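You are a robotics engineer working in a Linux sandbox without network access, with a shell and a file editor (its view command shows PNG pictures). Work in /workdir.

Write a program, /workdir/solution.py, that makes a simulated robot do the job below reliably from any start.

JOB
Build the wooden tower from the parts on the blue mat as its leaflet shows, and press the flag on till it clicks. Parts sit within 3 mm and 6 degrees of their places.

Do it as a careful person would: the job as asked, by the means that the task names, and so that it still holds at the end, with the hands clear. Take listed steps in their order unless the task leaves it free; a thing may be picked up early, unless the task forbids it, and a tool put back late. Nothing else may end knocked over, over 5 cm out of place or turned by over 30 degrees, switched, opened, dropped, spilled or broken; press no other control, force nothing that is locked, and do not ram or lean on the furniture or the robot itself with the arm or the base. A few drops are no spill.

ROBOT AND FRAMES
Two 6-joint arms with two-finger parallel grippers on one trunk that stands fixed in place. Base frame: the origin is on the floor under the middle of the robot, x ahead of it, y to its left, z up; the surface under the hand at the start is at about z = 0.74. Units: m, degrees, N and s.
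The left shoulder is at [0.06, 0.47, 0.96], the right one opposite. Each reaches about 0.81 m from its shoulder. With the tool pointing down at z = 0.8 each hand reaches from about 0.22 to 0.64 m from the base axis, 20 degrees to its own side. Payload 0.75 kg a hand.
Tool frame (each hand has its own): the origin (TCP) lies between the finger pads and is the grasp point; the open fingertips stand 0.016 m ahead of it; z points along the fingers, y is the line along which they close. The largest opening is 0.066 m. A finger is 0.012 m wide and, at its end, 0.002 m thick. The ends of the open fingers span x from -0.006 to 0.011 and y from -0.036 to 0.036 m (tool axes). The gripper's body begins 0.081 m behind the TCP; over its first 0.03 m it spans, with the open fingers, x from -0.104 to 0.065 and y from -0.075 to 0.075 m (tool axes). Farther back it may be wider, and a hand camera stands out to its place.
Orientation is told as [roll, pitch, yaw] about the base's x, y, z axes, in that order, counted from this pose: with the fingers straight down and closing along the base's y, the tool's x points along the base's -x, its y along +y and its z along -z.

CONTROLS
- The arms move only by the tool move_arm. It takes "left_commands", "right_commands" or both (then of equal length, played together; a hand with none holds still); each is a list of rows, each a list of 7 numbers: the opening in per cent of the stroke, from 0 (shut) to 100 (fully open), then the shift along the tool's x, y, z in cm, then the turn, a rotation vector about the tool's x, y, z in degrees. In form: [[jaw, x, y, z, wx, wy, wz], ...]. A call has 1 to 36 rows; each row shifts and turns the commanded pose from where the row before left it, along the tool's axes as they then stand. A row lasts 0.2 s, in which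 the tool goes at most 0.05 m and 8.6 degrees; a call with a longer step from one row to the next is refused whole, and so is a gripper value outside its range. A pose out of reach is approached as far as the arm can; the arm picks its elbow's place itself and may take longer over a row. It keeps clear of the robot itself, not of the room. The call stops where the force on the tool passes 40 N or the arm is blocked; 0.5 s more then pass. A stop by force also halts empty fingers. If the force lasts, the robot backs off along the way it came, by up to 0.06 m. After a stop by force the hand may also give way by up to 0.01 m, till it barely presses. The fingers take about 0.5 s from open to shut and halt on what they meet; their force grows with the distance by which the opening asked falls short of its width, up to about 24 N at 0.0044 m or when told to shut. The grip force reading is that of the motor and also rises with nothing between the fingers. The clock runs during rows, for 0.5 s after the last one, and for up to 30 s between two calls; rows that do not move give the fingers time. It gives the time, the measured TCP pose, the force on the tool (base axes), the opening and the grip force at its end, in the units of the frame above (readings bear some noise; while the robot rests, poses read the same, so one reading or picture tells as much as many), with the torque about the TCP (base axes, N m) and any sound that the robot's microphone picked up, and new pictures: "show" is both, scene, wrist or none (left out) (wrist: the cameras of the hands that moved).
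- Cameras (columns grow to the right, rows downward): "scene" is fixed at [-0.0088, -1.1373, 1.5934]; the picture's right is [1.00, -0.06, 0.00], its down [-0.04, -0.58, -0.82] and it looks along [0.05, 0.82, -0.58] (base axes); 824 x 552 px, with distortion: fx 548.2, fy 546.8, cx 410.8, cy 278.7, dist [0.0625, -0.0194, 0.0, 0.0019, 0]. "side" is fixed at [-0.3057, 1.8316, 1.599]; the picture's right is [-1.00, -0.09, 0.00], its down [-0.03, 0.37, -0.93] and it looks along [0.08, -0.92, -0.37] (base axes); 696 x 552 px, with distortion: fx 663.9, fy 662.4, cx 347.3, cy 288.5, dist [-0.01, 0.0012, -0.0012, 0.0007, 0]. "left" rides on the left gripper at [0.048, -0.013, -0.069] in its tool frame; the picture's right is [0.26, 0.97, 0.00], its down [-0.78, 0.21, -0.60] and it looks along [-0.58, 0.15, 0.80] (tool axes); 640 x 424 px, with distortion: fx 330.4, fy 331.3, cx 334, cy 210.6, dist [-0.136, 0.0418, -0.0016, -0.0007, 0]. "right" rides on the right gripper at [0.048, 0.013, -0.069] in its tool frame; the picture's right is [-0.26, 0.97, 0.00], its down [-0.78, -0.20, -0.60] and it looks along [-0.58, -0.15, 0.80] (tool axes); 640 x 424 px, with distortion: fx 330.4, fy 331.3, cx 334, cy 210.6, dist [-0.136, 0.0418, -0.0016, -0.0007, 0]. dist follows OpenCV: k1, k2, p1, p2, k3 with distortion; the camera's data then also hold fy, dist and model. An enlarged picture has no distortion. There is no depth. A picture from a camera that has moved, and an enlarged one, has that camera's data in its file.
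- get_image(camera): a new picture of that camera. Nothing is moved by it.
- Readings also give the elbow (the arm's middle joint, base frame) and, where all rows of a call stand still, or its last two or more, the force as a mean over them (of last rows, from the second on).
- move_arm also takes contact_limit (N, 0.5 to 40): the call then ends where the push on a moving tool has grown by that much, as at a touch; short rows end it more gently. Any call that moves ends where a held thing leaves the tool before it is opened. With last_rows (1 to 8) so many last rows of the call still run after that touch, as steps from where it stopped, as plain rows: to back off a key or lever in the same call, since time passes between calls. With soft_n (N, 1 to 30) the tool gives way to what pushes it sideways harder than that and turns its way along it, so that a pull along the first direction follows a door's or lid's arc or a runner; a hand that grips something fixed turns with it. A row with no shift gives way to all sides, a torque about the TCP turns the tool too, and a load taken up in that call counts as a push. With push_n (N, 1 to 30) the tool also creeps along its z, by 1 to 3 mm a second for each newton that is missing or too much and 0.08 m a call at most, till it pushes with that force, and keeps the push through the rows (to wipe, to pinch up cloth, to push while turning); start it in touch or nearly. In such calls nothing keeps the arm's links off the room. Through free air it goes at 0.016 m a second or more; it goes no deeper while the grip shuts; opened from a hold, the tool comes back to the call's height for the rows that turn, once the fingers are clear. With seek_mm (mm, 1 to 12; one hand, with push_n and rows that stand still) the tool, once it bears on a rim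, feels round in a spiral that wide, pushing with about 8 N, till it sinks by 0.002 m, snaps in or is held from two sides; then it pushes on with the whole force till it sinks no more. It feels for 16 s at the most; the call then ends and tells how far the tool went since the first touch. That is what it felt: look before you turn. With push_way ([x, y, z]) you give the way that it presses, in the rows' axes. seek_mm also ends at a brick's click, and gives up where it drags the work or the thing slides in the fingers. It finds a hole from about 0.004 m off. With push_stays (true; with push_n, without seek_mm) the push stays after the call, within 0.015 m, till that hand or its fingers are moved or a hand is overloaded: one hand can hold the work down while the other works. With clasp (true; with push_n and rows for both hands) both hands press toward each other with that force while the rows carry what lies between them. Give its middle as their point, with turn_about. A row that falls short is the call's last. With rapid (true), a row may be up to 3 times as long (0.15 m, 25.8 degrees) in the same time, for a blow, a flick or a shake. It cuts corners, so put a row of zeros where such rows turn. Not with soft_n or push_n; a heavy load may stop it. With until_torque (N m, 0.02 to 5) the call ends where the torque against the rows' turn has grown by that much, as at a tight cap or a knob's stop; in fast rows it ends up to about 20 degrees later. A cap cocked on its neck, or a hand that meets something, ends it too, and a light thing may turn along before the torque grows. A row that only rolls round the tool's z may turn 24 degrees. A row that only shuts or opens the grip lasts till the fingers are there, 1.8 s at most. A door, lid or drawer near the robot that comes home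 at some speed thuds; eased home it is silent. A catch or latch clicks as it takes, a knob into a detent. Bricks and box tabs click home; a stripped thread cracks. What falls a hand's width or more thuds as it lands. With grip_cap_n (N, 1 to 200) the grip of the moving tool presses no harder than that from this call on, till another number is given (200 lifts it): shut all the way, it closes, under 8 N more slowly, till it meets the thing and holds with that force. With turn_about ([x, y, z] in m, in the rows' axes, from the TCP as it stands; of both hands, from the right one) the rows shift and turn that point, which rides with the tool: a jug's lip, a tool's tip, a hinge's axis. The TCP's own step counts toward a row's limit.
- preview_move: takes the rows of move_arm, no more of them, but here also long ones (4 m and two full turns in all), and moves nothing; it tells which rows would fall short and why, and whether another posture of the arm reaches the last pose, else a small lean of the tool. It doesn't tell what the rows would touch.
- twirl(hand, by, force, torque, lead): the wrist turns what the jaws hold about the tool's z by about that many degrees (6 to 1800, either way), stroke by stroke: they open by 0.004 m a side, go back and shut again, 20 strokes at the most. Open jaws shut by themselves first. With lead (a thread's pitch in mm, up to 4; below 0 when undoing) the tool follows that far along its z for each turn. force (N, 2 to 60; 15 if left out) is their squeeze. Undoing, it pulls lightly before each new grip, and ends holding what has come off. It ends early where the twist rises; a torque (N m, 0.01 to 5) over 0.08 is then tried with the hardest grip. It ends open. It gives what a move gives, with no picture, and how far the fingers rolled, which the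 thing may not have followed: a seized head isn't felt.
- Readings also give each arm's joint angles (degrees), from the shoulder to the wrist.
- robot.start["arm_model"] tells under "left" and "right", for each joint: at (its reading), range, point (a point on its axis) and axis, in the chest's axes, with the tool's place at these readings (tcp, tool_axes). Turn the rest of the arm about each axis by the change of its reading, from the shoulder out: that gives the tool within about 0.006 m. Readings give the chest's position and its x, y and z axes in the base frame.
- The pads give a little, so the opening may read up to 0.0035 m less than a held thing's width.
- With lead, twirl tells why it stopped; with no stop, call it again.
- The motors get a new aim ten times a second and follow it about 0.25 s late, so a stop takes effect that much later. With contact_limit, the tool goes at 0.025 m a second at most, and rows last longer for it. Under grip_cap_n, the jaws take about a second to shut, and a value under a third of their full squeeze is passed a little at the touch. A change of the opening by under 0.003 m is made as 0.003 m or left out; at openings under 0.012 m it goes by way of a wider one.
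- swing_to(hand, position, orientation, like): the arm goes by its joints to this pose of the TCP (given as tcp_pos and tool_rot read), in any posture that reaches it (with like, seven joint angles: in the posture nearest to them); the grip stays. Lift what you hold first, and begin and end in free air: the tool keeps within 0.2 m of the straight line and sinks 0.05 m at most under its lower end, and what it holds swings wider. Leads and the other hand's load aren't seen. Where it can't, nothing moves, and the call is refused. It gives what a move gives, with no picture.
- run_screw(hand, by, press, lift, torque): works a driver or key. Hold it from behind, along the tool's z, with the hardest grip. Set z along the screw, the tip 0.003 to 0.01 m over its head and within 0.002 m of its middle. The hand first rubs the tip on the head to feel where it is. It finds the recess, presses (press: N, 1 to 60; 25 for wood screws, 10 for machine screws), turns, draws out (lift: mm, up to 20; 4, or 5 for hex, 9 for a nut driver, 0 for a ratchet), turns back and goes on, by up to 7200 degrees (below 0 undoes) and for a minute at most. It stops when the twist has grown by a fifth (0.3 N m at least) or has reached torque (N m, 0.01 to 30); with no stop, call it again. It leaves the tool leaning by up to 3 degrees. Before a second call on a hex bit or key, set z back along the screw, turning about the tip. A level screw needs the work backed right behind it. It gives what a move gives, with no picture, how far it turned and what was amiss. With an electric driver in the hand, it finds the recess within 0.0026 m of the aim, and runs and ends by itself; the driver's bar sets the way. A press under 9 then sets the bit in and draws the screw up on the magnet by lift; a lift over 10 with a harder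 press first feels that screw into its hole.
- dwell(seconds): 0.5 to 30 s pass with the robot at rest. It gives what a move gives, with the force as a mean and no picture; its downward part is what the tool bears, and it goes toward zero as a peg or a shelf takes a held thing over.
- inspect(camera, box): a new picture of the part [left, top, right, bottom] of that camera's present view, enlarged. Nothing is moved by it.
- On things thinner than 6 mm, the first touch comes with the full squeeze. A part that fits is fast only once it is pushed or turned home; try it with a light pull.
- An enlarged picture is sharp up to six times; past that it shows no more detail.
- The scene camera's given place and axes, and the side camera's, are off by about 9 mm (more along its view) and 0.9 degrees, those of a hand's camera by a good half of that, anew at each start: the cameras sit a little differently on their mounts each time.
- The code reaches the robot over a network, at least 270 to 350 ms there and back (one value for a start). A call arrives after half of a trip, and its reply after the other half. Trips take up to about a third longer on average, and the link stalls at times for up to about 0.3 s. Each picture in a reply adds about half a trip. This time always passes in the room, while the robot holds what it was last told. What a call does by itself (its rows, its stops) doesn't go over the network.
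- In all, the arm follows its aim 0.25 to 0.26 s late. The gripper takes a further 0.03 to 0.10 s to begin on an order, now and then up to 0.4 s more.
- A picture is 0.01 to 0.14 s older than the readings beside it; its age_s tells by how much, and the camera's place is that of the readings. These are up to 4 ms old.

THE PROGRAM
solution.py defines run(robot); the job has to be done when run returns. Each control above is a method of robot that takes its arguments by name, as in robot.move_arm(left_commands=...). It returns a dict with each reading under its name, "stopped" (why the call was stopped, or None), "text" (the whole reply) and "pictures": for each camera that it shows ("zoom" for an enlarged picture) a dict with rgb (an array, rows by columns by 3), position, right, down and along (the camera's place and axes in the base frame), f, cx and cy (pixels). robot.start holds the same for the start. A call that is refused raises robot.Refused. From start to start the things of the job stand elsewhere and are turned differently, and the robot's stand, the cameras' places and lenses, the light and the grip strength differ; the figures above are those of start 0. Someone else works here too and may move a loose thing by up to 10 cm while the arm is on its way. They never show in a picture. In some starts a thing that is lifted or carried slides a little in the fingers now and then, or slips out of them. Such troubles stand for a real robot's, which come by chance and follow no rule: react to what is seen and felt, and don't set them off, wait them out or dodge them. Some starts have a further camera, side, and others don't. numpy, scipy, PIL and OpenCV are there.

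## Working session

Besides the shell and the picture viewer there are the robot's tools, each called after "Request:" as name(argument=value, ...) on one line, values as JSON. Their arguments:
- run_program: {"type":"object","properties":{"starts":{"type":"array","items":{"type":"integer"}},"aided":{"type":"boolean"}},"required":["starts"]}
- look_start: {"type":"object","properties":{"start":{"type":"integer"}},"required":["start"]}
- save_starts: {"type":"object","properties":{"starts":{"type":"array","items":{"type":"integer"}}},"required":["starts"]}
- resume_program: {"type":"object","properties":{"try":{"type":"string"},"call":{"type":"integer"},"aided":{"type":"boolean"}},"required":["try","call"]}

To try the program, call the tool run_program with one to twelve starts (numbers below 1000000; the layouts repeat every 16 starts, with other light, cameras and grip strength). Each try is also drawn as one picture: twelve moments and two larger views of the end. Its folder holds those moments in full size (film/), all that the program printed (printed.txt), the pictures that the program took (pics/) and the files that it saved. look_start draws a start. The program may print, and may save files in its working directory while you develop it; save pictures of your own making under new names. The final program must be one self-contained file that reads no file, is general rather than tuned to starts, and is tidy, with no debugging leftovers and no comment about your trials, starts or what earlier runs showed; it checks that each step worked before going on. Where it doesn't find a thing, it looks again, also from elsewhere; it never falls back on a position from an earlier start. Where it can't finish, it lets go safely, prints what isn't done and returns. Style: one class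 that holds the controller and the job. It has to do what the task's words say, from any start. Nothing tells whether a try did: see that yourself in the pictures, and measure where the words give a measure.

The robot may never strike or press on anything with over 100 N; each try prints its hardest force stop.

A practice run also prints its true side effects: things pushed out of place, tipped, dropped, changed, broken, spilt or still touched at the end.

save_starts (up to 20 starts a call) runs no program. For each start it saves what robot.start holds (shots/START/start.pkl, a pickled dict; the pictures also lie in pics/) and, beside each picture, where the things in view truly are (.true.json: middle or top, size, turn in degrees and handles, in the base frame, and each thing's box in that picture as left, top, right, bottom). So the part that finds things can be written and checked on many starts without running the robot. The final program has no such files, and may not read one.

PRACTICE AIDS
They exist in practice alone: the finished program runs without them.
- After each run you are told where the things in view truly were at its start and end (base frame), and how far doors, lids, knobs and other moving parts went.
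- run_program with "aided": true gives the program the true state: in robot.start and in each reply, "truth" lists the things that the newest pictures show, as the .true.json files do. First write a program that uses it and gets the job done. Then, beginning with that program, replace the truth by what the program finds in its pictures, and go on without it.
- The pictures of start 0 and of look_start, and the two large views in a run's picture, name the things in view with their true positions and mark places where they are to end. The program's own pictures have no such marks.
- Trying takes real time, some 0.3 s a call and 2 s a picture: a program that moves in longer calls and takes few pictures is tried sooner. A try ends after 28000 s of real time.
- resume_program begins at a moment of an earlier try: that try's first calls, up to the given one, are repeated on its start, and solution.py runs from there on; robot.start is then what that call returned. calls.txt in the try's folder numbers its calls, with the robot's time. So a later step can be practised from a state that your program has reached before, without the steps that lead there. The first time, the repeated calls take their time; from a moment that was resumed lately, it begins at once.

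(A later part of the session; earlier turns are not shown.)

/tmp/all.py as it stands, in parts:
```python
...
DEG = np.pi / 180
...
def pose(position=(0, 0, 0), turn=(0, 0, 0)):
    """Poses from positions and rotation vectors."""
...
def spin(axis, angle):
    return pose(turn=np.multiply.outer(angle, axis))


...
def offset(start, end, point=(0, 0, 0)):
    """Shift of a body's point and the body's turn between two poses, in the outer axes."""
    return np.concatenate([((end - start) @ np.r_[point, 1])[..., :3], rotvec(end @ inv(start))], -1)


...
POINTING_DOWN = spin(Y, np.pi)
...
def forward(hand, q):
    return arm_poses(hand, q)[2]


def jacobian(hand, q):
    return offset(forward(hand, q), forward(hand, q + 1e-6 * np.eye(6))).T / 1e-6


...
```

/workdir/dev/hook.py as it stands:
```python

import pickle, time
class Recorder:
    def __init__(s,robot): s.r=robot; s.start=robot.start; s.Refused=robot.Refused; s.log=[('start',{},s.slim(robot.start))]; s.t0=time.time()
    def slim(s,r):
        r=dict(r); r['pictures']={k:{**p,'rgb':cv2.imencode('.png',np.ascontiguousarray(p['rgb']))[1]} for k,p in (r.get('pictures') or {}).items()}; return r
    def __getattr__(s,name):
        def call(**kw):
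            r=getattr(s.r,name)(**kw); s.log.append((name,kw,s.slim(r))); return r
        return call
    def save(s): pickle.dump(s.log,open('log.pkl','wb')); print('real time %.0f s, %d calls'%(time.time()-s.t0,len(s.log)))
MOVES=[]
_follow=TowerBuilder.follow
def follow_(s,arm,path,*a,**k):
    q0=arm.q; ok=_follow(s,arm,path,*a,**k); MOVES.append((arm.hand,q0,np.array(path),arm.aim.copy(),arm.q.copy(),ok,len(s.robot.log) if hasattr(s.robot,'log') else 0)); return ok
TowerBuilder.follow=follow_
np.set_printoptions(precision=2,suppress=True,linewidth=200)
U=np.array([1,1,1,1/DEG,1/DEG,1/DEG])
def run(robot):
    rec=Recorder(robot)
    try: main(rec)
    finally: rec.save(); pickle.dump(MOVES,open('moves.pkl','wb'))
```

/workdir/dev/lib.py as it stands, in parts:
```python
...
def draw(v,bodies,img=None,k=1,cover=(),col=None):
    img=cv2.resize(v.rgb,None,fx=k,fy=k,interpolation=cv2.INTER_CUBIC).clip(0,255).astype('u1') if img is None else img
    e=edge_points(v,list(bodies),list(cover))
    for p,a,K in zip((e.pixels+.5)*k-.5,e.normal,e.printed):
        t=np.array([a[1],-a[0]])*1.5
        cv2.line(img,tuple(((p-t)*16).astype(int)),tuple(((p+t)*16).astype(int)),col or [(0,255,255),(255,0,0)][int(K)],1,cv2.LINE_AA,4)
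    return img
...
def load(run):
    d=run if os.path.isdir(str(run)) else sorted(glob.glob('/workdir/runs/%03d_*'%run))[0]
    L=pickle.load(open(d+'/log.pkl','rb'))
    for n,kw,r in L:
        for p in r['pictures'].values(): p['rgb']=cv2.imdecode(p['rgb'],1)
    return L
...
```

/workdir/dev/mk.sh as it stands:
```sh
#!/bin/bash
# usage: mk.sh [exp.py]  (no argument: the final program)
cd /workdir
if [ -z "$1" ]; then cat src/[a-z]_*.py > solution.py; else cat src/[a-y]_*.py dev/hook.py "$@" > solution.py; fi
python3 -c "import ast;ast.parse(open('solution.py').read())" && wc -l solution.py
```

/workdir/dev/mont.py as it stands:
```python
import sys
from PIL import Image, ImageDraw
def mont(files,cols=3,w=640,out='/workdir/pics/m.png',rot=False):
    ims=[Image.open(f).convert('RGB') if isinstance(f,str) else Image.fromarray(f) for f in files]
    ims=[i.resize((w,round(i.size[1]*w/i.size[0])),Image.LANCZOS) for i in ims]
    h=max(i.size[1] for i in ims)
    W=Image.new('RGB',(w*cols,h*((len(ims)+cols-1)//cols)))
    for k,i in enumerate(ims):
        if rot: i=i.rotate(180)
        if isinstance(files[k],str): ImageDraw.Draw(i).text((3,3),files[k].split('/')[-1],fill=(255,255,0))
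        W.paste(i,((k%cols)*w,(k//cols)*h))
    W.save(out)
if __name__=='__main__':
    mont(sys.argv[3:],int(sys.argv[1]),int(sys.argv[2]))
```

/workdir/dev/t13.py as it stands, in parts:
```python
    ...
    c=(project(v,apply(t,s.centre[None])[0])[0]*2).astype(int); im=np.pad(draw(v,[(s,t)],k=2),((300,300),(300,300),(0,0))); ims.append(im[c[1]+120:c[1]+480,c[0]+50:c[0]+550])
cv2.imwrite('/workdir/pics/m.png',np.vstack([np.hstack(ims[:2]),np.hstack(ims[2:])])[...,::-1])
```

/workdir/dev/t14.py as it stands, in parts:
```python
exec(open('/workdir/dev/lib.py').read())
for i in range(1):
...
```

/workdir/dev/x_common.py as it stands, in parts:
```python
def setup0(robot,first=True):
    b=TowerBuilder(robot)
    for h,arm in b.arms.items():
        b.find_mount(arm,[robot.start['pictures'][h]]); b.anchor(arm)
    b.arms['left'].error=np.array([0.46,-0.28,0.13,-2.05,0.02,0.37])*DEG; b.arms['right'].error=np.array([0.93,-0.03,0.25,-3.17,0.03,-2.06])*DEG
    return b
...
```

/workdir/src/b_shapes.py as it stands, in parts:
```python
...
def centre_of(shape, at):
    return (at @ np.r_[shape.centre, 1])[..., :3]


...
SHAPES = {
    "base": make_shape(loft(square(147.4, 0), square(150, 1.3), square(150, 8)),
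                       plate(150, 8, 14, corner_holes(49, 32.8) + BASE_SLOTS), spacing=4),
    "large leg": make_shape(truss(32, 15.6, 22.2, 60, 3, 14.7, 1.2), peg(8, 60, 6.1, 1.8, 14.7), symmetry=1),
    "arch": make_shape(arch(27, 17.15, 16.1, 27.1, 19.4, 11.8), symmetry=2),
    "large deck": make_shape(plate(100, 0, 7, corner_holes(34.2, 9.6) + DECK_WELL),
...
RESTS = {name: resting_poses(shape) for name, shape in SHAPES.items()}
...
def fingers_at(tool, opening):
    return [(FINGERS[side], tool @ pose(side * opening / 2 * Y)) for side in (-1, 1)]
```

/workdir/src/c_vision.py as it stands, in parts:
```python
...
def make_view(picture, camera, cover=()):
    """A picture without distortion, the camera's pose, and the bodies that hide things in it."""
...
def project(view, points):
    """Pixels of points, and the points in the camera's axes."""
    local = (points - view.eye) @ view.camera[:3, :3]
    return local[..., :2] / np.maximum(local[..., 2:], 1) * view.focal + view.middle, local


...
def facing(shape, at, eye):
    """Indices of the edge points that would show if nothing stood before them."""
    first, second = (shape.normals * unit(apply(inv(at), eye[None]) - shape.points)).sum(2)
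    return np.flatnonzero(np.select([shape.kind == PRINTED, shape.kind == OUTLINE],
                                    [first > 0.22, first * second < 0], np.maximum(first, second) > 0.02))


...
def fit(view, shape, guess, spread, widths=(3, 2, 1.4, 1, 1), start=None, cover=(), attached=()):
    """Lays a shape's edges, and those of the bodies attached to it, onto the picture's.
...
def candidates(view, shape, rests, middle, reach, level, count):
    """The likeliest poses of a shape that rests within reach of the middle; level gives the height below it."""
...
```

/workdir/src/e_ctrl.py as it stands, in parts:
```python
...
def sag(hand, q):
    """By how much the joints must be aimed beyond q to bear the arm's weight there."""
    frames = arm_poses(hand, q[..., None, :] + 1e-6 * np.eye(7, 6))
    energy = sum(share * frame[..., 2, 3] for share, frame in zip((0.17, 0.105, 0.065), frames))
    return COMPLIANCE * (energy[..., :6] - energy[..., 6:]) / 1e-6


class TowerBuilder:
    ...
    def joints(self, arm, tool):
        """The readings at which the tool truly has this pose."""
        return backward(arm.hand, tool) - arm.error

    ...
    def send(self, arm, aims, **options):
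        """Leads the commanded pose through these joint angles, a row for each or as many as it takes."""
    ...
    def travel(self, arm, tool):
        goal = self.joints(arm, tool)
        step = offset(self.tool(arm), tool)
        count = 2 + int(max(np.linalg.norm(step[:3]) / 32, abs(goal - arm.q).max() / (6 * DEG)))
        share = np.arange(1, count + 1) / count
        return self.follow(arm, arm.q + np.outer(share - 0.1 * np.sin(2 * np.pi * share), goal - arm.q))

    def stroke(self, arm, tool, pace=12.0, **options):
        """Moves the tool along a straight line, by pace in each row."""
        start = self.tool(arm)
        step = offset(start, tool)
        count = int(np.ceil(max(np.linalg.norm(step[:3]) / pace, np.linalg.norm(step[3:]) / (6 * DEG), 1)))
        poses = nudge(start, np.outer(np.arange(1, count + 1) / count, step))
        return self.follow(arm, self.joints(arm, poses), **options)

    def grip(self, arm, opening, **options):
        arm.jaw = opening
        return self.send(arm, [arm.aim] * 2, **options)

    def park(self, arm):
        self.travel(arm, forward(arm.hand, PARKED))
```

Request:
run_program(starts=[1,4,6], aided=true)

```text
start 1: the program ran to its end; ended at 137 s after 59 calls; force stops 0; side effects: none; picture: runs/016_start1/film.png
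truly, at the start (base frame, m): tower base middle [0.559, -0.019, 0.747], turned -164.0 degrees; large tower leg middle [0.63, 0.134, 0.773], turned -94.0 degrees; large tower leg middle [0.564, 0.212, 0.773], turned 23.0 degrees; large tower leg middle [0.516, 0.128, 0.773], turned -88.0 degrees; large tower leg middle [0.497, 0.249, 0.773], turned -177.0 degrees; tower arch middle [0.653, 0.314, 0.762], turned 77.0 degrees; tower arch middle [0.588, 0.288, 0.762], turned -149.0 degrees; tower arch middle [0.429, -0.029, 0.762], turned -94.0 degrees; tower arch middle [0.412, 0.247, 0.762], turned 5.0 degrees; large tower deck middle [0.586, -0.209, 0.746], turned -173.0 degrees; small tower leg middle [0.333, 0.216, 0.766], turned 100.0 degrees; small tower leg middle [0.301, 0.172, 0.766], turned -174.0 degrees; small tower leg middle [0.36, -0.174, 0.766], turned -55.0 degrees; small tower leg middle [0.348, 0.108, 0.766], turned 115.0 degrees; small tower deck middle [0.461, -0.248, 0.746], turned 101.0 degrees; wide tower shaft middle [0.278, -0.221, 0.765], turned -100.0 degrees
truly, at the end (base frame, m): tower base middle [0.559, -0.019, 0.747], turned -164.0 degrees; large tower leg middle [0.63, 0.134, 0.773], turned -94.0 degrees; large tower leg middle [0.564, 0.212, 0.773], turned 23.0 degrees; large tower leg middle [0.516, 0.128, 0.773], turned -88.0 degrees; large tower leg middle [0.497, 0.249, 0.773], turned -177.0 degrees; tower arch middle [0.653, 0.314, 0.762], turned 77.0 degrees; tower arch middle [0.588, 0.288, 0.762], turned -149.0 degrees; tower arch middle [0.429, -0.029, 0.762], turned -94.0 degrees; tower arch middle [0.412, 0.247, 0.762], turned 5.0 degrees; large tower deck middle [0.586, -0.209, 0.746], turned -173.0 degrees;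 small tower leg middle [0.333, 0.216, 0.766], turned 100.0 degrees; small tower leg middle [0.301, 0.172, 0.766], turned -174.0 degrees; small tower leg middle [0.36, -0.174, 0.766], turned -55.0 degrees; small tower leg middle [0.348, 0.108, 0.766], turned 115.0 degrees; small tower deck middle [0.461, -0.248, 0.746], turned 101.0 degrees; wide tower shaft middle [0.278, -0.221, 0.765], turned -100.0 degrees
mount 0.84843461895552
base [0.79 0.47 0.39 0.41 0.46 0.45 0.4  0.47] [565.83 -22.74 744.85]
  miss 0.2608056766640738 [-0.   -0.15  0.17 -0.05  1.63  0.22] [556.11 -10.84 739.95]
  look 0.77 [-1.78 -2.85 -1.6   0.58  0.07 -0.01]
  miss 0.47436136526841666 [ 0.02 -0.36  0.44 -0.77  1.24  1.72] [551.62 -20.01 740.01]
  look 0.83 [-2.31 -0.31 -0.44  0.41  0.52 -0.45]
  miss 0.6927691797544578 [ 0.04 -0.21  0.13 -1.05  1.35  2.43] [549.83 -22.75 740.25]
  look 0.83 [ 0.82 -0.03  1.09 -0.14  0.3   0.06]
  miss 0.7186650271471412 [ 0.04 -0.05 -0.06 -0.98  1.32  2.38] [551.03 -23.06 740.2 ]
  look 0.83 [ 0.85 -0.48  0.74 -0.12  0.08  0.05]
  miss 0.7142786280411358 [ 0.04  0.01 -0.1  -1.    1.29  2.44] [551.3  -23.52 740.13]
  look 0.79 [-0.32  0.72 -0.29  0.    0.25  0.  ]
  miss 0.7041803078919562 [ 0.03 -0.01 -0.09 -0.99  1.27  2.45] [551.35 -23.42 740.19]
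mount 0.8354251119393575
base [0.78 0.43 0.48 0.43 0.38 0.36 0.42 0.43] [554.17 -18.82 738.93]
  miss 0.6955013611406187 [ 0.88  0.19  0.08 -1.31 -0.61 -0.07] [559.18 -15.63 740.22]
  look 0.84 [ 0.25  0.62 -0.95  0.25 -0.32  0.02]
  miss 0.6901208474873836 [ 0.77  0.13  0.02 -1.2  -0.35 -0.19] [558.55 -16.43 740.1 ]
  look 0.81 [-0.35 -0.53 -0.95  0.16  0.03 -0.02]
  miss 0.6788260461972846 [ 0.75  0.15 -0.12 -1.17 -0.19 -0.26] [558.3  -16.8  740.09]
  look 0.83 [-0.43 -0.48 -0.92  0.02 -0.09  0.03]
  miss 0.6687915849447275 [ 0.74 -0.02  0.14 -1.17 -0.24 -0.23] [557.68 -17.51 740.11]
  look 0.83 [ 0.07 -0.11 -0.51 -0.   -0.28  0.26]
  miss 0.6724797773315012 [ 0.72 -0.01  0.07 -1.15 -0.15 -0.29] [557.63 -17.72 740.12]
  look 0.83 [-0.04 -0.05 -0.35 -0.    0.05 -0.  ]
  miss 0.6515391331519841 [ 0.72 -0.02  0.09 -1.15 -0.16 -0.29] [557.62 -17.73 740.13]
True [ 186.58  138.63 1088.65] [ -0.38  -4.74 -14.9 ]
True [ 185.98  388.64 1089.15] [ -0.91  -4.9  -14.71]
True [ 368.16  387.74 1088.12] [ -0.45  -4.77 -15.  ]
True [ 547.8   386.53 1090.18] [ -0.6   -5.09 -15.25]
True [ 489.87  152.39 1056.69] [ -1.8  -14.55 -14.76]
True [ 367.47  137.45 1090.49] [ -0.79  -5.08 -14.89]
True [ 191.97 -139.37 1075.66] [ 0.69 -5.03 15.04]
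True [ 191.31 -391.62 1075.13] [ 0.69 -4.99 15.08]
True [ 371.52 -391.5  1076.52] [ 0.82 -4.84 14.86]
True [ 548.72 -391.83 1077.33] [ 0.59 -4.93 14.83]
True [ 496.91 -155.9  1046.81] [  1.8  -14.86  14.93]
True [ 371.03 -142.19 1076.26] [ 0.64 -5.01 15.1 ]
real time 91 s, 60 calls

start 4: the program ran to its end; ended at 132 s after 59 calls; force stops 0; side effects: none; picture: runs/016_start4/film.png
truly, at the start (base frame, m): tower base middle [0.55, 0.045, 0.747], turned -90.0 degrees; large tower leg middle [0.651, 0.18, 0.773], turned -79.0 degrees; large tower leg middle [0.622, 0.307, 0.773], turned -12.0 degrees; large tower leg middle [0.557, 0.19, 0.773], turned -91.0 degrees; large tower leg middle [0.525, 0.307, 0.773], turned -176.0 degrees; tower arch middle [0.351, 0.174, 0.762], turned -86.0 degrees; tower arch middle [0.39, 0.375, 0.762], turned 110.0 degrees; tower arch middle [0.754, 0.269, 0.762], turned -132.0 degrees; tower arch middle [0.46, 0.196, 0.762], turned -113.0 degrees; large tower deck middle [0.619, -0.168, 0.746], turned -68.0 degrees; small tower leg middle [0.384, 0.267, 0.766], turned -88.0 degrees; small tower leg middle [0.413, 0.165, 0.766], turned 174.0 degrees; small tower leg middle [0.432, 0.26, 0.766], turned 31.0 degrees; small tower leg middle [0.67, -0.069, 0.766], turned 10.0 degrees; small tower deck middle [0.484, -0.108, 0.746], turned 1.0 degrees; wide tower shaft middle [0.409, -0.157, 0.765], turned 52.0 degrees
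truly, at the end (base frame, m): tower base middle [0.55, 0.045, 0.747], turned -90.0 degrees; large tower leg middle [0.651, 0.18, 0.773], turned -79.0 degrees; large tower leg middle [0.622, 0.307, 0.773], turned -12.0 degrees; large tower leg middle [0.557, 0.19, 0.773], turned -91.0 degrees; large tower leg middle [0.525, 0.307, 0.773], turned -176.0 degrees; tower arch middle [0.351, 0.174, 0.762], turned -86.0 degrees; tower arch middle [0.39, 0.375, 0.762], turned 110.0 degrees; tower arch middle [0.754, 0.269, 0.762], turned -132.0 degrees; tower arch middle [0.46, 0.196, 0.762], turned -113.0 degrees; large tower deck middle [0.619, -0.168, 0.746], turned -68.0 degrees; small tower leg middle [0.384, 0.267, 0.766], turned -88.0 degrees; small tower leg middle [0.413, 0.165, 0.766], turned 174.0 degrees; small tower leg middle [0.432, 0.26, 0.766], turned 31.0 degrees; small tower leg middle [0.67, -0.069, 0.766], turned 10.0 degrees; small tower deck middle [0.484, -0.108, 0.746], turned 1.0 degrees; wide tower shaft middle [0.409, -0.157, 0.765], turned 52.0 degrees
mount 0.8365388377684888
base [0.79 0.51 0.42 0.49 0.48 0.5  0.39 0.29] [541.98  69.34 731.98]
  miss 0.5073039088100625 [-0.01  0.33 -0.22  1.21 -3.3  -0.2 ] [568.7   52.02 740.07]
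  look 0.78 [ 3.74 -0.87 -3.65  0.31 -1.18 -0.05]
  miss 0.7122975469775464 [ 0.01 -0.04 -0.35 -0.16 -2.36  2.78] [560.51  43.8  740.02]
  look 0.84 [ 0.68  0.53  1.55  0.03 -0.32  0.23]
  miss 0.7246905492993982 [ 0.01 -0.05 -0.23  0.04 -2.49  2.15] [561.71  45.7  739.98]
  look 0.84 [0.97 0.59 0.21 0.31 0.06 0.07]
  miss 0.723302555143189 [ 0.02  0.03 -0.31  0.09 -2.6   1.81] [563.08  45.71 739.95]
  look 0.84 [-0.53  0.34 -0.05  0.27 -0.17  0.04]
  miss 0.7135379920282607 [ 0.02 -0.09 -0.12  0.06 -2.69  1.72] [562.62  45.94 739.99]
  look 0.8 [ 0.13 -0.23 -0.09  0.14 -0.18  0.04]
  miss 0.6878787601832864 [ 0.02 -0.1  -0.1   0.03 -2.68  1.75] [562.46  45.8  739.99]
mount 0.8355830246841999
base [0.79 0.49 0.54 0.45 0.46 0.42 0.45 0.35] [552.66  59.72 742.11]
  miss 0.7429659296038752 [-1.4  -0.26 -0.1   1.33  1.41  4.62] [555.17  37.42 739.93]
  look 0.76 [-0.74  0.06  2.06 -0.22 -0.39 -0.12]
  miss 0.7673220332227507 [-1.58 -0.13 -0.13  1.54  1.36  4.55] [554.95  37.3  739.99]
  look 0.83 [ 0.46 -0.82  1.64 -0.1  -0.21 -0.15]
  miss 0.7744891188496696 [-1.48  0.07 -0.42  1.47  1.48  4.77] [555.01  37.52 740.08]
  look 0.84 [-1.41 -1.49  0.35 -0.35  0.15 -0.1 ]
  miss 0.8028304426299091 [-1.46 -0.27  0.21  1.45  1.14  4.89] [554.15  36.57 740.24]
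  look 0.84 [-0.57 -0.03  0.1  -0.19  0.02 -0.06]
  miss 0.7817731362901327 [-1.46 -0.33  0.31  1.46  1.09  4.93] [553.98  36.4  740.33]
  look 0.78 [ 0.22  0.44  0.47 -0.12 -0.15 -0.01]
  miss 0.7668426645039539 [-1.47 -0.3   0.27  1.48  1.1   4.93] [554.07  36.53 740.32]
True [ 190.14  136.06 1089.95] [ -0.55  -4.81 -15.02]
True [ 189.35  384.81 1088.62] [ -0.73  -4.78 -15.24]
True [ 369.76  386.73 1088.51] [ -0.51  -4.82 -15.13]
True [ 548.97  389.29 1089.23] [ -0.67  -4.95 -15.11]
True [ 494.13  150.58 1061.29] [ -1.73 -14.83 -14.94]
True [ 369.33  138.   1087.53] [ -0.57  -4.89 -14.83]
True [ 181.14 -144.68 1085.19] [ 0.25 -4.92 15.08]
True [ 179.97 -394.18 1088.43] [ 0.81 -5.02 14.7 ]
True [ 361.25 -396.21 1088.63] [ 0.62 -4.85 14.9 ]
True [ 540.88 -393.66 1085.44] [ 0.76 -4.67 15.13]
True [ 524.43 -192.93 1071.89] [ 2.5  -9.7  29.84]
True [ 362.97 -144.51 1087.9 ] [ 0.73 -4.77 15.19]
real time 89 s, 60 calls

start 6: the program ran to its end; ended at 135 s after 59 calls; force stops 0; side effects: none; picture: runs/016_start6/film.png
truly, at the start (base frame, m): tower base middle [0.55, -0.055, 0.747], turned -90.0 degrees; large tower leg middle [0.605, 0.091, 0.773], turned -84.0 degrees; large tower leg middle [0.713, 0.155, 0.773], turned -26.0 degrees; large tower leg middle [0.51, 0.094, 0.773], turned -84.0 degrees; large tower leg middle [0.504, 0.168, 0.773], turned -176.0 degrees; tower arch middle [0.316, -0.226, 0.762], turned -109.0 degrees; tower arch middle [0.33, -0.168, 0.762], turned 164.0 degrees; tower arch middle [0.381, 0.162, 0.762], turned 45.0 degrees; tower arch middle [0.354, 0.238, 0.762], turned -24.0 degrees; large tower deck middle [0.533, -0.274, 0.746], turned -93.0 degrees; small tower leg middle [0.6, 0.291, 0.766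], turned 60.0 degrees; small tower leg middle [0.443, 0.196, 0.766], turned 110.0 degrees; small tower leg middle [0.416, -0.068, 0.766], turned 65.0 degrees; small tower leg middle [0.413, 0.012, 0.766], turned -119.0 degrees; small tower deck middle [0.422, -0.215, 0.746], turned 68.0 degrees; wide tower shaft middle [0.508, -0.365, 0.765], turned -62.0 degrees
truly, at the end (base frame, m): tower base middle [0.55, -0.055, 0.747], turned -90.0 degrees; large tower leg middle [0.605, 0.091, 0.773], turned -84.0 degrees; large tower leg middle [0.713, 0.155, 0.773], turned -26.0 degrees; large tower leg middle [0.51, 0.094, 0.773], turned -84.0 degrees; large tower leg middle [0.504, 0.168, 0.773], turned -176.0 degrees; tower arch middle [0.316, -0.226, 0.762], turned -109.0 degrees; tower arch middle [0.33, -0.168, 0.762], turned 164.0 degrees; tower arch middle [0.381, 0.162, 0.762], turned 45.0 degrees; tower arch middle [0.354, 0.238, 0.762], turned -24.0 degrees; large tower deck middle [0.533, -0.274, 0.746], turned -93.0 degrees; small tower leg middle [0.6, 0.291, 0.766], turned 60.0 degrees; small tower leg middle [0.443, 0.196, 0.766], turned 110.0 degrees; small tower leg middle [0.416, -0.068, 0.766], turned 65.0 degrees; small tower leg middle [0.413, 0.012, 0.766], turned -119.0 degrees; small tower deck middle [0.422, -0.215, 0.746], turned 68.0 degrees; wide tower shaft middle [0.508, -0.365, 0.765], turned -62.0 degrees
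mount 0.8066852170993509
base [0.81 0.36 0.36 0.35 0.36 0.37 0.46 0.41] [583.64 -47.38 749.3 ]
  miss 0.5581732295687127 [ 0.07 -0.58 -0.06 -6.19  1.66 -1.58] [530.69 -69.22 739.93]
  look 0.81 [ 0.93 -2.57  2.63  0.07 -0.18  0.28]
  miss 0.6790827273917149 [ 0.07 -0.28 -0.12 -6.47  1.26 -0.5 ] [530.07 -75.67 739.83]
  look 0.85 [-0.06  1.26 -0.44  0.38  0.12 -0.04]
  miss 0.7105660467358451 [ 0.07 -0.19 -0.35 -6.48  1.36 -0.72] [530.56 -75.53 739.99]
  look 0.83 [-1.54  0.44 -1.65  0.03  0.11 -0.29]
  miss 0.7788088026986496 [ 0.07 -0.49  0.04 -6.46  1.35 -0.57] [529.4  -74.38 740.17]
  look 0.83 [-0.68  0.54 -1.22  0.09  0.02 -0.1 ]
  miss 0.7828601932221925 [ 0.07 -0.46 -0.09 -6.42  1.46 -0.62] [529.49 -74.12 740.22]
  look 0.78 [-0.19  0.45 -0.26  0.36  0.05 -0.02]
  miss 0.770176186929272 [ 0.08 -0.53  0.02 -6.45  1.39 -0.6 ] [529.3  -74.16 740.3 ]
mount 0.8319008744922384
base [0.79 0.39 0.39 0.42 0.38 0.39 0.46 0.31] [528.04 -49.64 732.38]
  miss 0.8611772982253623 [ 1.75  0.26  0.08 -4.38 -1.09 -0.05] [551.07 -54.76 740.36]
  look 0.81 [-1.25 -0.01 -2.18  0.09  0.03  0.12]
  miss 0.8555069322081573 [ 1.58  0.38 -0.42 -4.22 -0.76 -0.2 ] [551.13 -54.72 740.34]
  look 0.84 [-0.95 -0.26 -0.07 -0.04  0.13  0.27]
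  miss 0.8362467930043737 [ 1.52  0.47 -0.57 -4.15 -0.73 -0.27] [551.41 -54.56 740.37]
  look 0.83 [-0.11 -0.26  0.23  0.16  0.31 -0.03]
  miss 0.8212851379992773 [ 1.57  0.51 -0.63 -4.22 -0.74 -0.23] [551.59 -54.35 740.4 ]
  look 0.83 [ 0.97  0.55  0.95  0.1   0.12 -0.08]
  miss 0.8182666723877933 [ 1.56  0.63 -0.79 -4.2  -0.73 -0.3 ] [552.14 -53.8  740.34]
  look 0.83 [-0.24 -0.63 -0.5   0.31  0.04 -0.02]
  miss 0.8093421085982744 [ 1.57  0.54 -0.64 -4.21 -0.76 -0.25] [551.75 -54.18 740.36]
True [ 183.78  133.59 1077.91] [ -0.54  -4.99 -15.23]
True [ 185.31  384.22 1079.61] [ -0.71  -5.19 -15.03]
True [ 365.12  384.63 1078.52] [ -0.72  -4.94 -15.14]
True [ 544.65  382.48 1080.  ] [ -0.65  -4.86 -15.17]
True [ 523.52  180.91 1068.38] [ -2.6  -10.04 -30.03]
True [ 365.37  133.26 1079.52] [ -0.54  -4.98 -15.18]
True [ 199.7  -138.31 1076.65] [ 0.57 -4.76 14.76]
True [ 198.8  -387.98 1077.51] [ 0.53 -4.98 15.04]
True [ 378.87 -388.13 1076.93] [ 0.73 -4.45 15.04]
True [ 558.92 -388.98 1078.69] [ 0.81 -4.82 15.03]
True [ 504.98 -152.5  1053.51] [  2.02 -15.    14.88]
True [ 380.84 -136.65 1077.82] [ 0.83 -5.09 14.96]
real time 91 s, 60 calls
```

```bash
cd /workdir; cat > dev/t15.py <<'E'
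exec(open('/workdir/dev/lib.py').read())
st=sys.argv[1]
B,cal,V=pickle.load(open('/workdir/runs/016_start%s/survey.pkl'%st,'rb'))
ims=[]; allf=[]
for target,rgb,f,mid,cam,tool in V:
    t0=time.time()
    v=make_view(dict(rgb=rgb,f=f,cx=mid[0],cy=mid[1]),cam,fingers_at(tool,66)+[(SHAPES['base'],B)]); fs=[]
    for name,shape in list(SHAPES.items())[1:]:
        rests=RESTS[name][1:3] if name=='flag' else RESTS[name][:1]
        for at in candidates(v,shape,rests,target,300,lambda s:740,5 if 'leg' in name or name=='arch' else 3):
            r=fit(v,shape,at,[3,3,3,.01,.01,.1],(2.5,2,1.4,1))
            r.name=name; r.share=r.seen/len(facing(shape,r.pose,v.eye)); fs.append(r)
    fs.sort(key=lambda r:-(r.score-.3)*min(1,r.share*1.5)); im=rgb.copy(); acc=[]
    for r in fs:
        c=centre_of(SHAPES[r.name],r.pose)
        if r.score<.4 or r.share<.25 or any(np.linalg.norm(c[:2]-o[:2])<25 for o in acc): continue
        acc.append(c); draw(v,[(SHAPES[r.name],r.pose)],im,col=(0,255,0) if r.score>.55 else (255,0,255)); p=project(v,c)[0].astype(int); cv2.putText(im,'%s %d'%(r.name[0]+r.name.split()[-1][:2],r.score*100),(p[0]+10,p[1]),0,.55,(255,255,255),2)
    ims.append(im); print(round(time.time()-t0,1),end=' ')
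cv2.imwrite('/workdir/pics/m.png',np.vstack([np.hstack([ims[i] for i in r]) for r in((0,5,4),(1,2,3),(6,11,10),(7,8,9))])[...,::-1])
E
python3 dev/t15.py 4
```

```text
7.3 6.9 7.4 7.2 8.7 7.2 7.5 8.6 8.5 7.2 8.8 8.1 
```

View /workdir/pics/m.png

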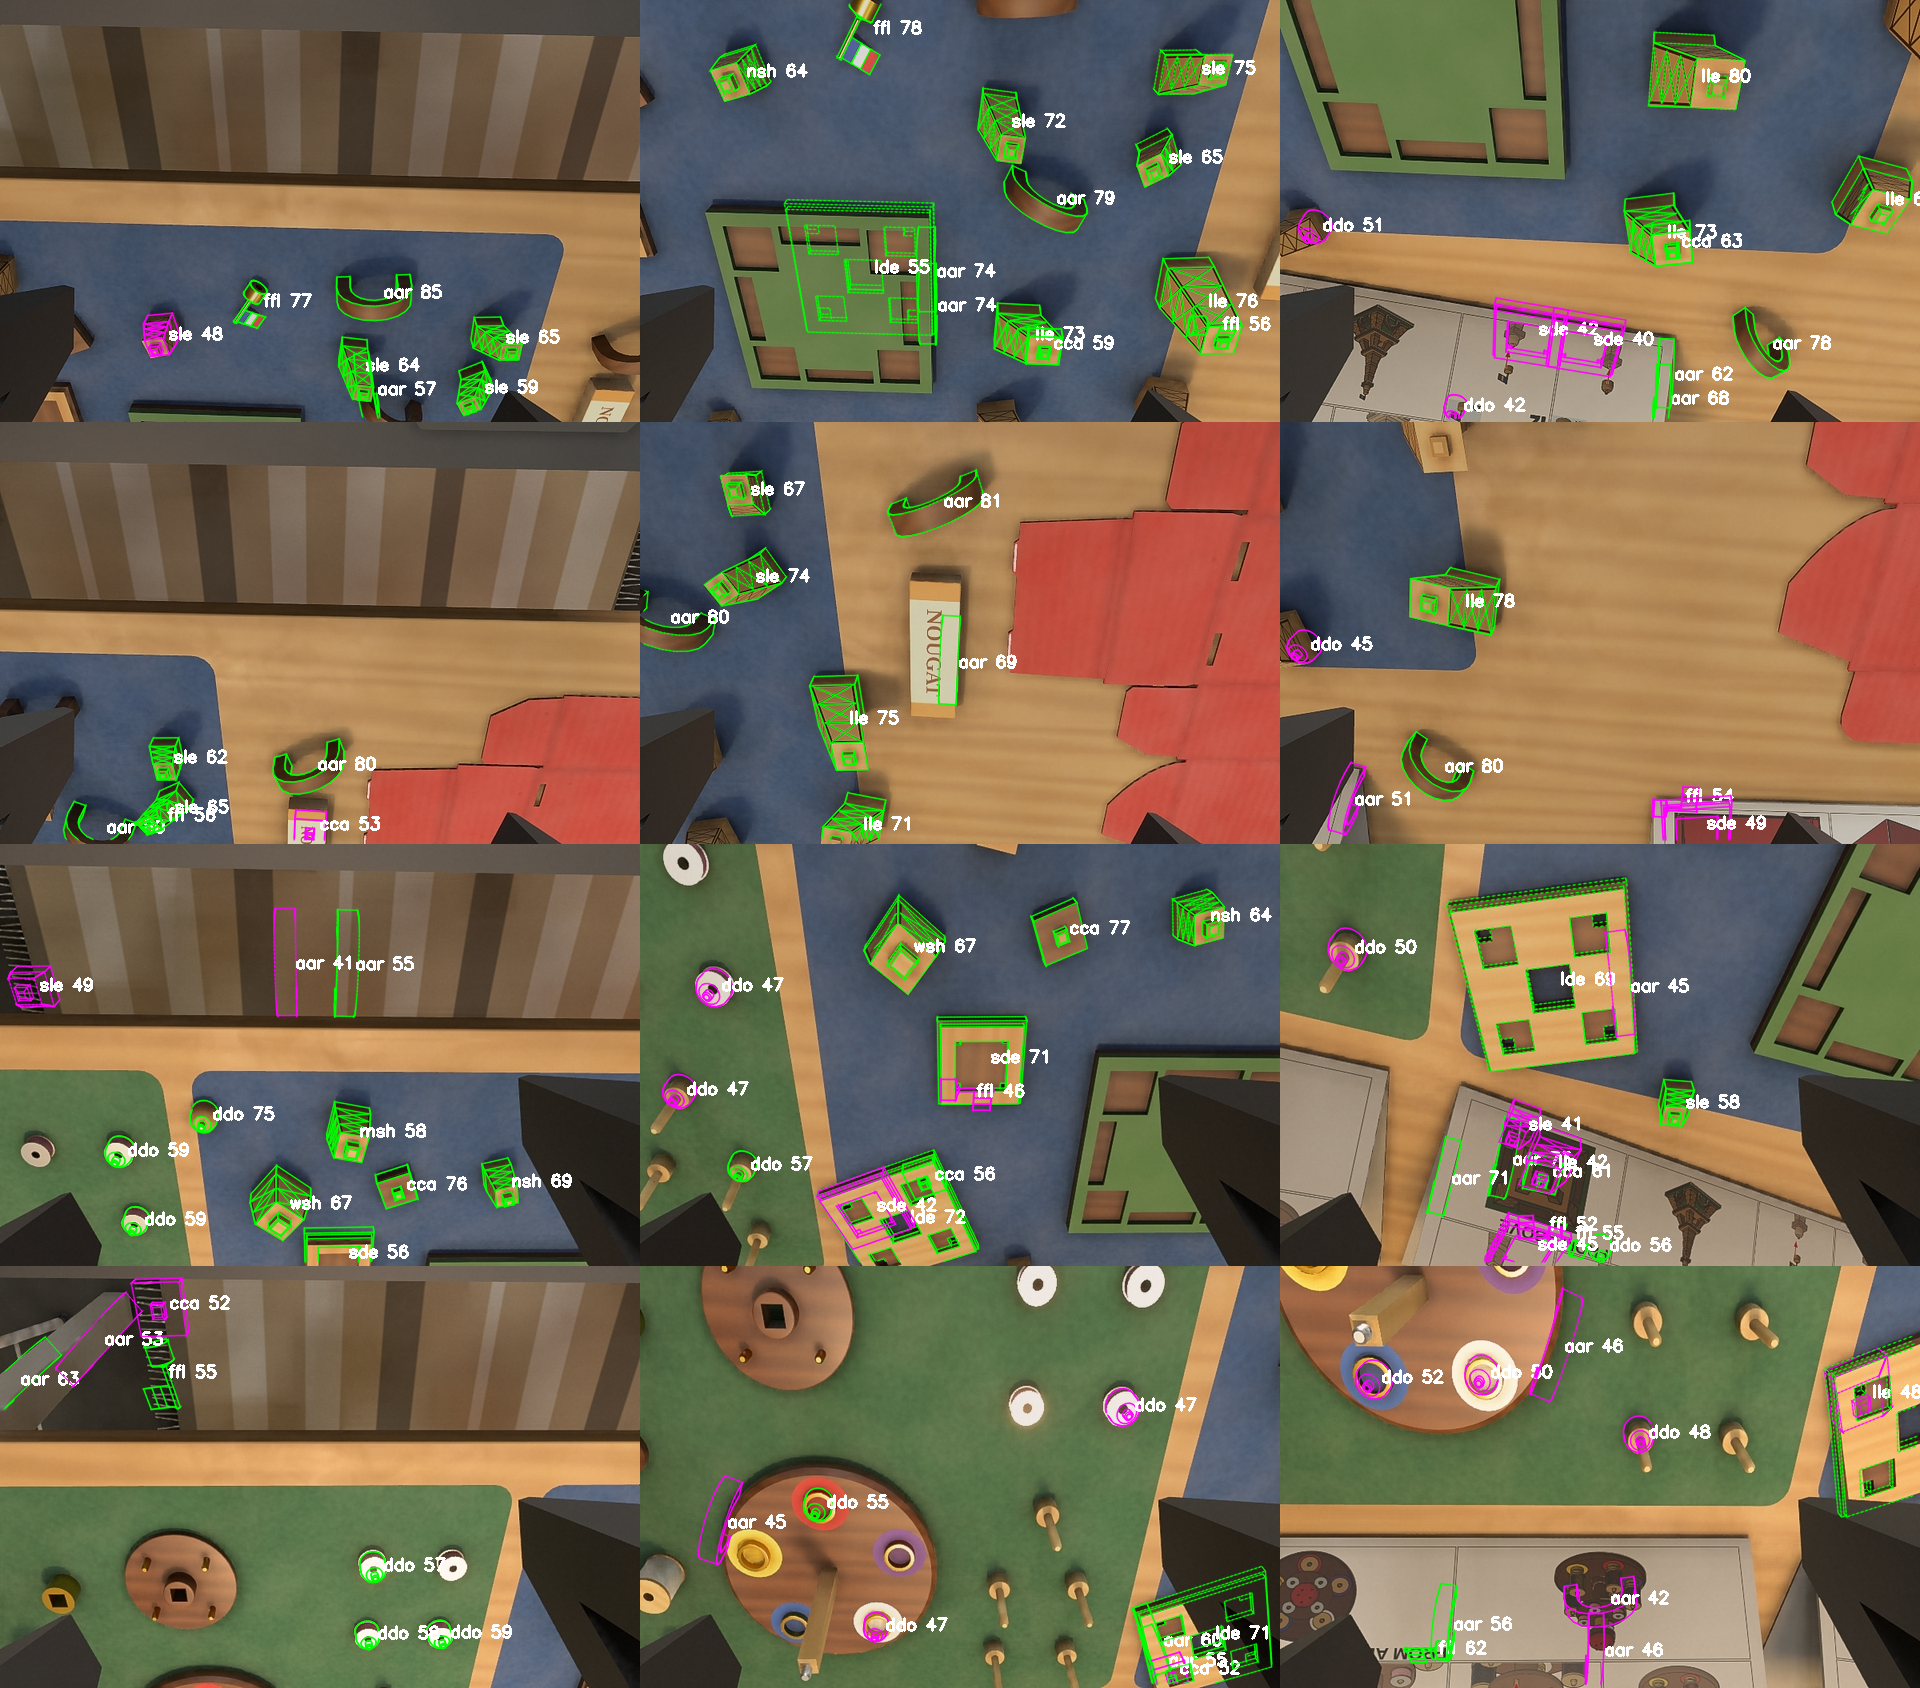

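```bash
cd /workdir; cat > dev/x_stiff.py <<'E'
def main(robot):
    b=setup0(robot); arm=b.arms['right']; b.park(b.arms['left']); b.grip(arm,0); D=[]; rng=np.random.default_rng(0)
    for yaw,tilt,roll in((20,25,0),(60,10,25)):
        T=pose([440,-330,740])@spin(Z,yaw*DEG)@spin(X,roll*DEG)@spin(Y,-tilt*DEG)@POINTING_DOWN@pose([-3.5,0,-16]); print(b.joints(arm,T)/DEG)
        b.travel(arm,pose(120*Z)@T); b.stroke(arm,pose(10*Z)@T); b.stroke(arm,T,4); q=arm.q.copy(); J=jacobian('right',q); aim0=arm.aim.copy()
        C=1/np.array([400,400,400,60,100,30.])/1000
        for k in range(22):
            F=np.r_[rng.uniform(-4,4,2),-rng.uniform(8,20),rng.uniform(-250,250,3)]
            ok=b.send(arm,[aim0+C*(J.T@F)]*4); r=b.reading
            D.append((arm.aim-arm.q-sag('right',arm.q),jacobian('right',arm.q).T@np.r_[r['right_mean force'],np.array(r['right_ft_torque'])*1000]/1000,F,offset(forward('right',q),forward('right',arm.q)),r['right_mean force'],ok))
            if not ok: print(r['stopped']); break
        b.stroke(arm,pose(120*Z)@T,20,learn=False)
    pickle.dump(D,open('stiff.pkl','wb'))
    for j in range(6):
        x=np.array([d[0][j] for d in D]); y=np.array([d[1][j] for d in D]); p=np.polyfit(y,x,1); print(j,round(-1/p[0]),round(np.corrcoef(x,y)[0,1],2),round(x.std()/DEG,2))
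E
dev/mk.sh dev/x_common.py dev/x_stiff.py
```

```text
804 solution.py
```

Request:
run_program(starts=[0], aided=true)

```text
start 0: the program ran to its end; ended at 107 s after 56 calls; force stops 0; side effects: none; picture: runs/017_start0/film.png
truly, at the start (base frame, m): tower base middle [0.533, -0.097, 0.747], turned -84.0 degrees; large tower leg middle [0.558, 0.03, 0.773], turned -66.0 degrees; large tower leg middle [0.601, 0.135, 0.773], turned -17.0 degrees; large tower leg middle [0.487, 0.033, 0.773], turned -90.0 degrees; large tower leg middle [0.518, 0.142, 0.773], turned 158.0 degrees; tower arch middle [0.374, -0.262, 0.762], turned 128.0 degrees; tower arch middle [0.307, 0.128, 0.762], turned -170.0 degrees; tower arch middle [0.458, 0.114, 0.762], turned -74.0 degrees; tower arch middle [0.282, 0.233, 0.762], turned 124.0 degrees; large tower deck middle [0.568, -0.262, 0.746], turned -88.0 degrees; small tower leg middle [0.299, 0.076, 0.766], turned -161.0 degrees; small tower leg middle [0.339, -0.179, 0.766], turned -114.0 degrees; small tower leg middle [0.4, 0.149, 0.766], turned 164.0 degrees; small tower leg middle [0.375, -0.037, 0.766], turned -93.0 degrees; small tower deck middle [0.36, -0.345, 0.746], turned 147.0 degrees; wide tower shaft middle [0.531, -0.361, 0.765], turned 96.0 degrees
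truly, at the end (base frame, m): tower base middle [0.533, -0.097, 0.747], turned -84.0 degrees; large tower leg middle [0.558, 0.03, 0.773], turned -66.0 degrees; large tower leg middle [0.601, 0.135, 0.773], turned -17.0 degrees; large tower leg middle [0.487, 0.033, 0.773], turned -90.0 degrees; large tower leg middle [0.518, 0.142, 0.773], turned 158.0 degrees; tower arch middle [0.374, -0.262, 0.762], turned 128.0 degrees; tower arch middle [0.307, 0.128, 0.762], turned -170.0 degrees; tower arch middle [0.458, 0.114, 0.762], turned -74.0 degrees; tower arch middle [0.282, 0.233, 0.762], turned 124.0 degrees; large tower deck middle [0.568, -0.262, 0.746], turned -88.0 degrees; small tower leg middle [0.299, 0.076, 0.766], turned -161.0 degrees; small tower leg middle [0.339, -0.179, 0.766], turned -114.0 degrees; small tower leg middle [0.4, 0.149, 0.766], turned 164.0 degrees; small tower leg middle [0.375, -0.037, 0.766], turned -93.0 degrees; small tower deck middle [0.36, -0.345, 0.746], turned 147.0 degrees; wide tower shaft middle [0.531, -0.361, 0.765], turned 96.0 degrees
[ 19.36  25.36 127.83  -1.19   1.57   6.68]
[  7.51  40.14  96.09  30.22  60.19 -64.35]
0 162 -0.66 0.16
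1 349 -0.9 0.26
2 399 -0.79 0.24
3 27 -0.65 1.42
4 123 -0.95 0.6
5 16 -0.23 1.21
real time 67 s, 57 calls
```

```bash
cd /workdir; python3 - <<'E'
exec(open('/workdir/dev/lib.py').read())
D=pickle.load(open('runs/017_start0/stiff.pkl','rb'))[22:]
for j in range(6):
    x=np.array([d[0][j] for d in D]); y=np.array([d[1][j] for d in D]); print(j,round(-1/np.polyfit(y,x,1)[0]),round(-np.polyfit(x,y,1)[0]),round(np.corrcoef(x,y)[0,1],2),round(x.std()/DEG,2))
for d in D[:12]: print(d[2][:3],d[4],d[3]*U)
E
```

```text
0 195 87 -0.67 0.17
1 357 296 -0.91 0.22
2 549 339 -0.79 0.2
3 55 44 -0.89 0.43
4 166 88 -0.73 0.31
5 55 9 -0.39 0.24
[  2.48   0.48 -11.46] [-6.56, -0.23, 12.14] [ 0.12 -0.18 -0.49 -0.02 -0.01 -0.01]
[  3.67  -1.04 -14.63] [-2.29, 0.35, 14.05] [ 0.14  0.11 -0.34 -0.01 -0.01 -0.  ]
[-0.75  3.28 -8.52] [-5.04, -1.15, 10.49] [ 0.14  0.21 -0.12  0.05  0.09  0.03]
[-3.92 -1.08 -8.94] [3.19, 1.81, 10.44] [ 0.14  0.11 -0.21  0.04  0.09  0.03]
[  3.55  -2.99 -18.38] [-6.28, 1.14, 17.27] [ 0.25  0.12 -0.32 -0.    0.01  0.08]
[ -0.09   3.81 -17.31] [-3.92, -0.63, 16.46] [ 0.12  0.12 -0.3   0.03  0.08  0.1 ]
[  3.05   0.09 -12.13] [-6.1, -0.49, 12.57] [ 0.22  0.11 -0.21 -0.02  0.14 -0.09]
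[  3.04   2.5  -16.01] [-3.55, -0.81, 14.83] [ 0.23  0.13 -0.34  0.11  0.14 -0.06]
[ 2.89 -2.02 -9.69] [-5.31, 0.29, 11.07] [ 0.22  0.11 -0.23  0.08  0.22 -0.15]
[ -0.84   3.28 -14.74] [-5.34, -0.96, 13.58] [ 0.2   0.11 -0.21  0.08  0.27 -0.04]
[  0.19  -3.29 -19.78] [1.43, 1.71, 18.84] [ 0.23  0.2  -0.44 -0.07 -0.09  0.6 ]
[  3.83   0.72 -11.84] [-6.26, -0.89, 13.74] [ 0.14  0.21 -0.31 -0.2   0.13  0.1 ]
```

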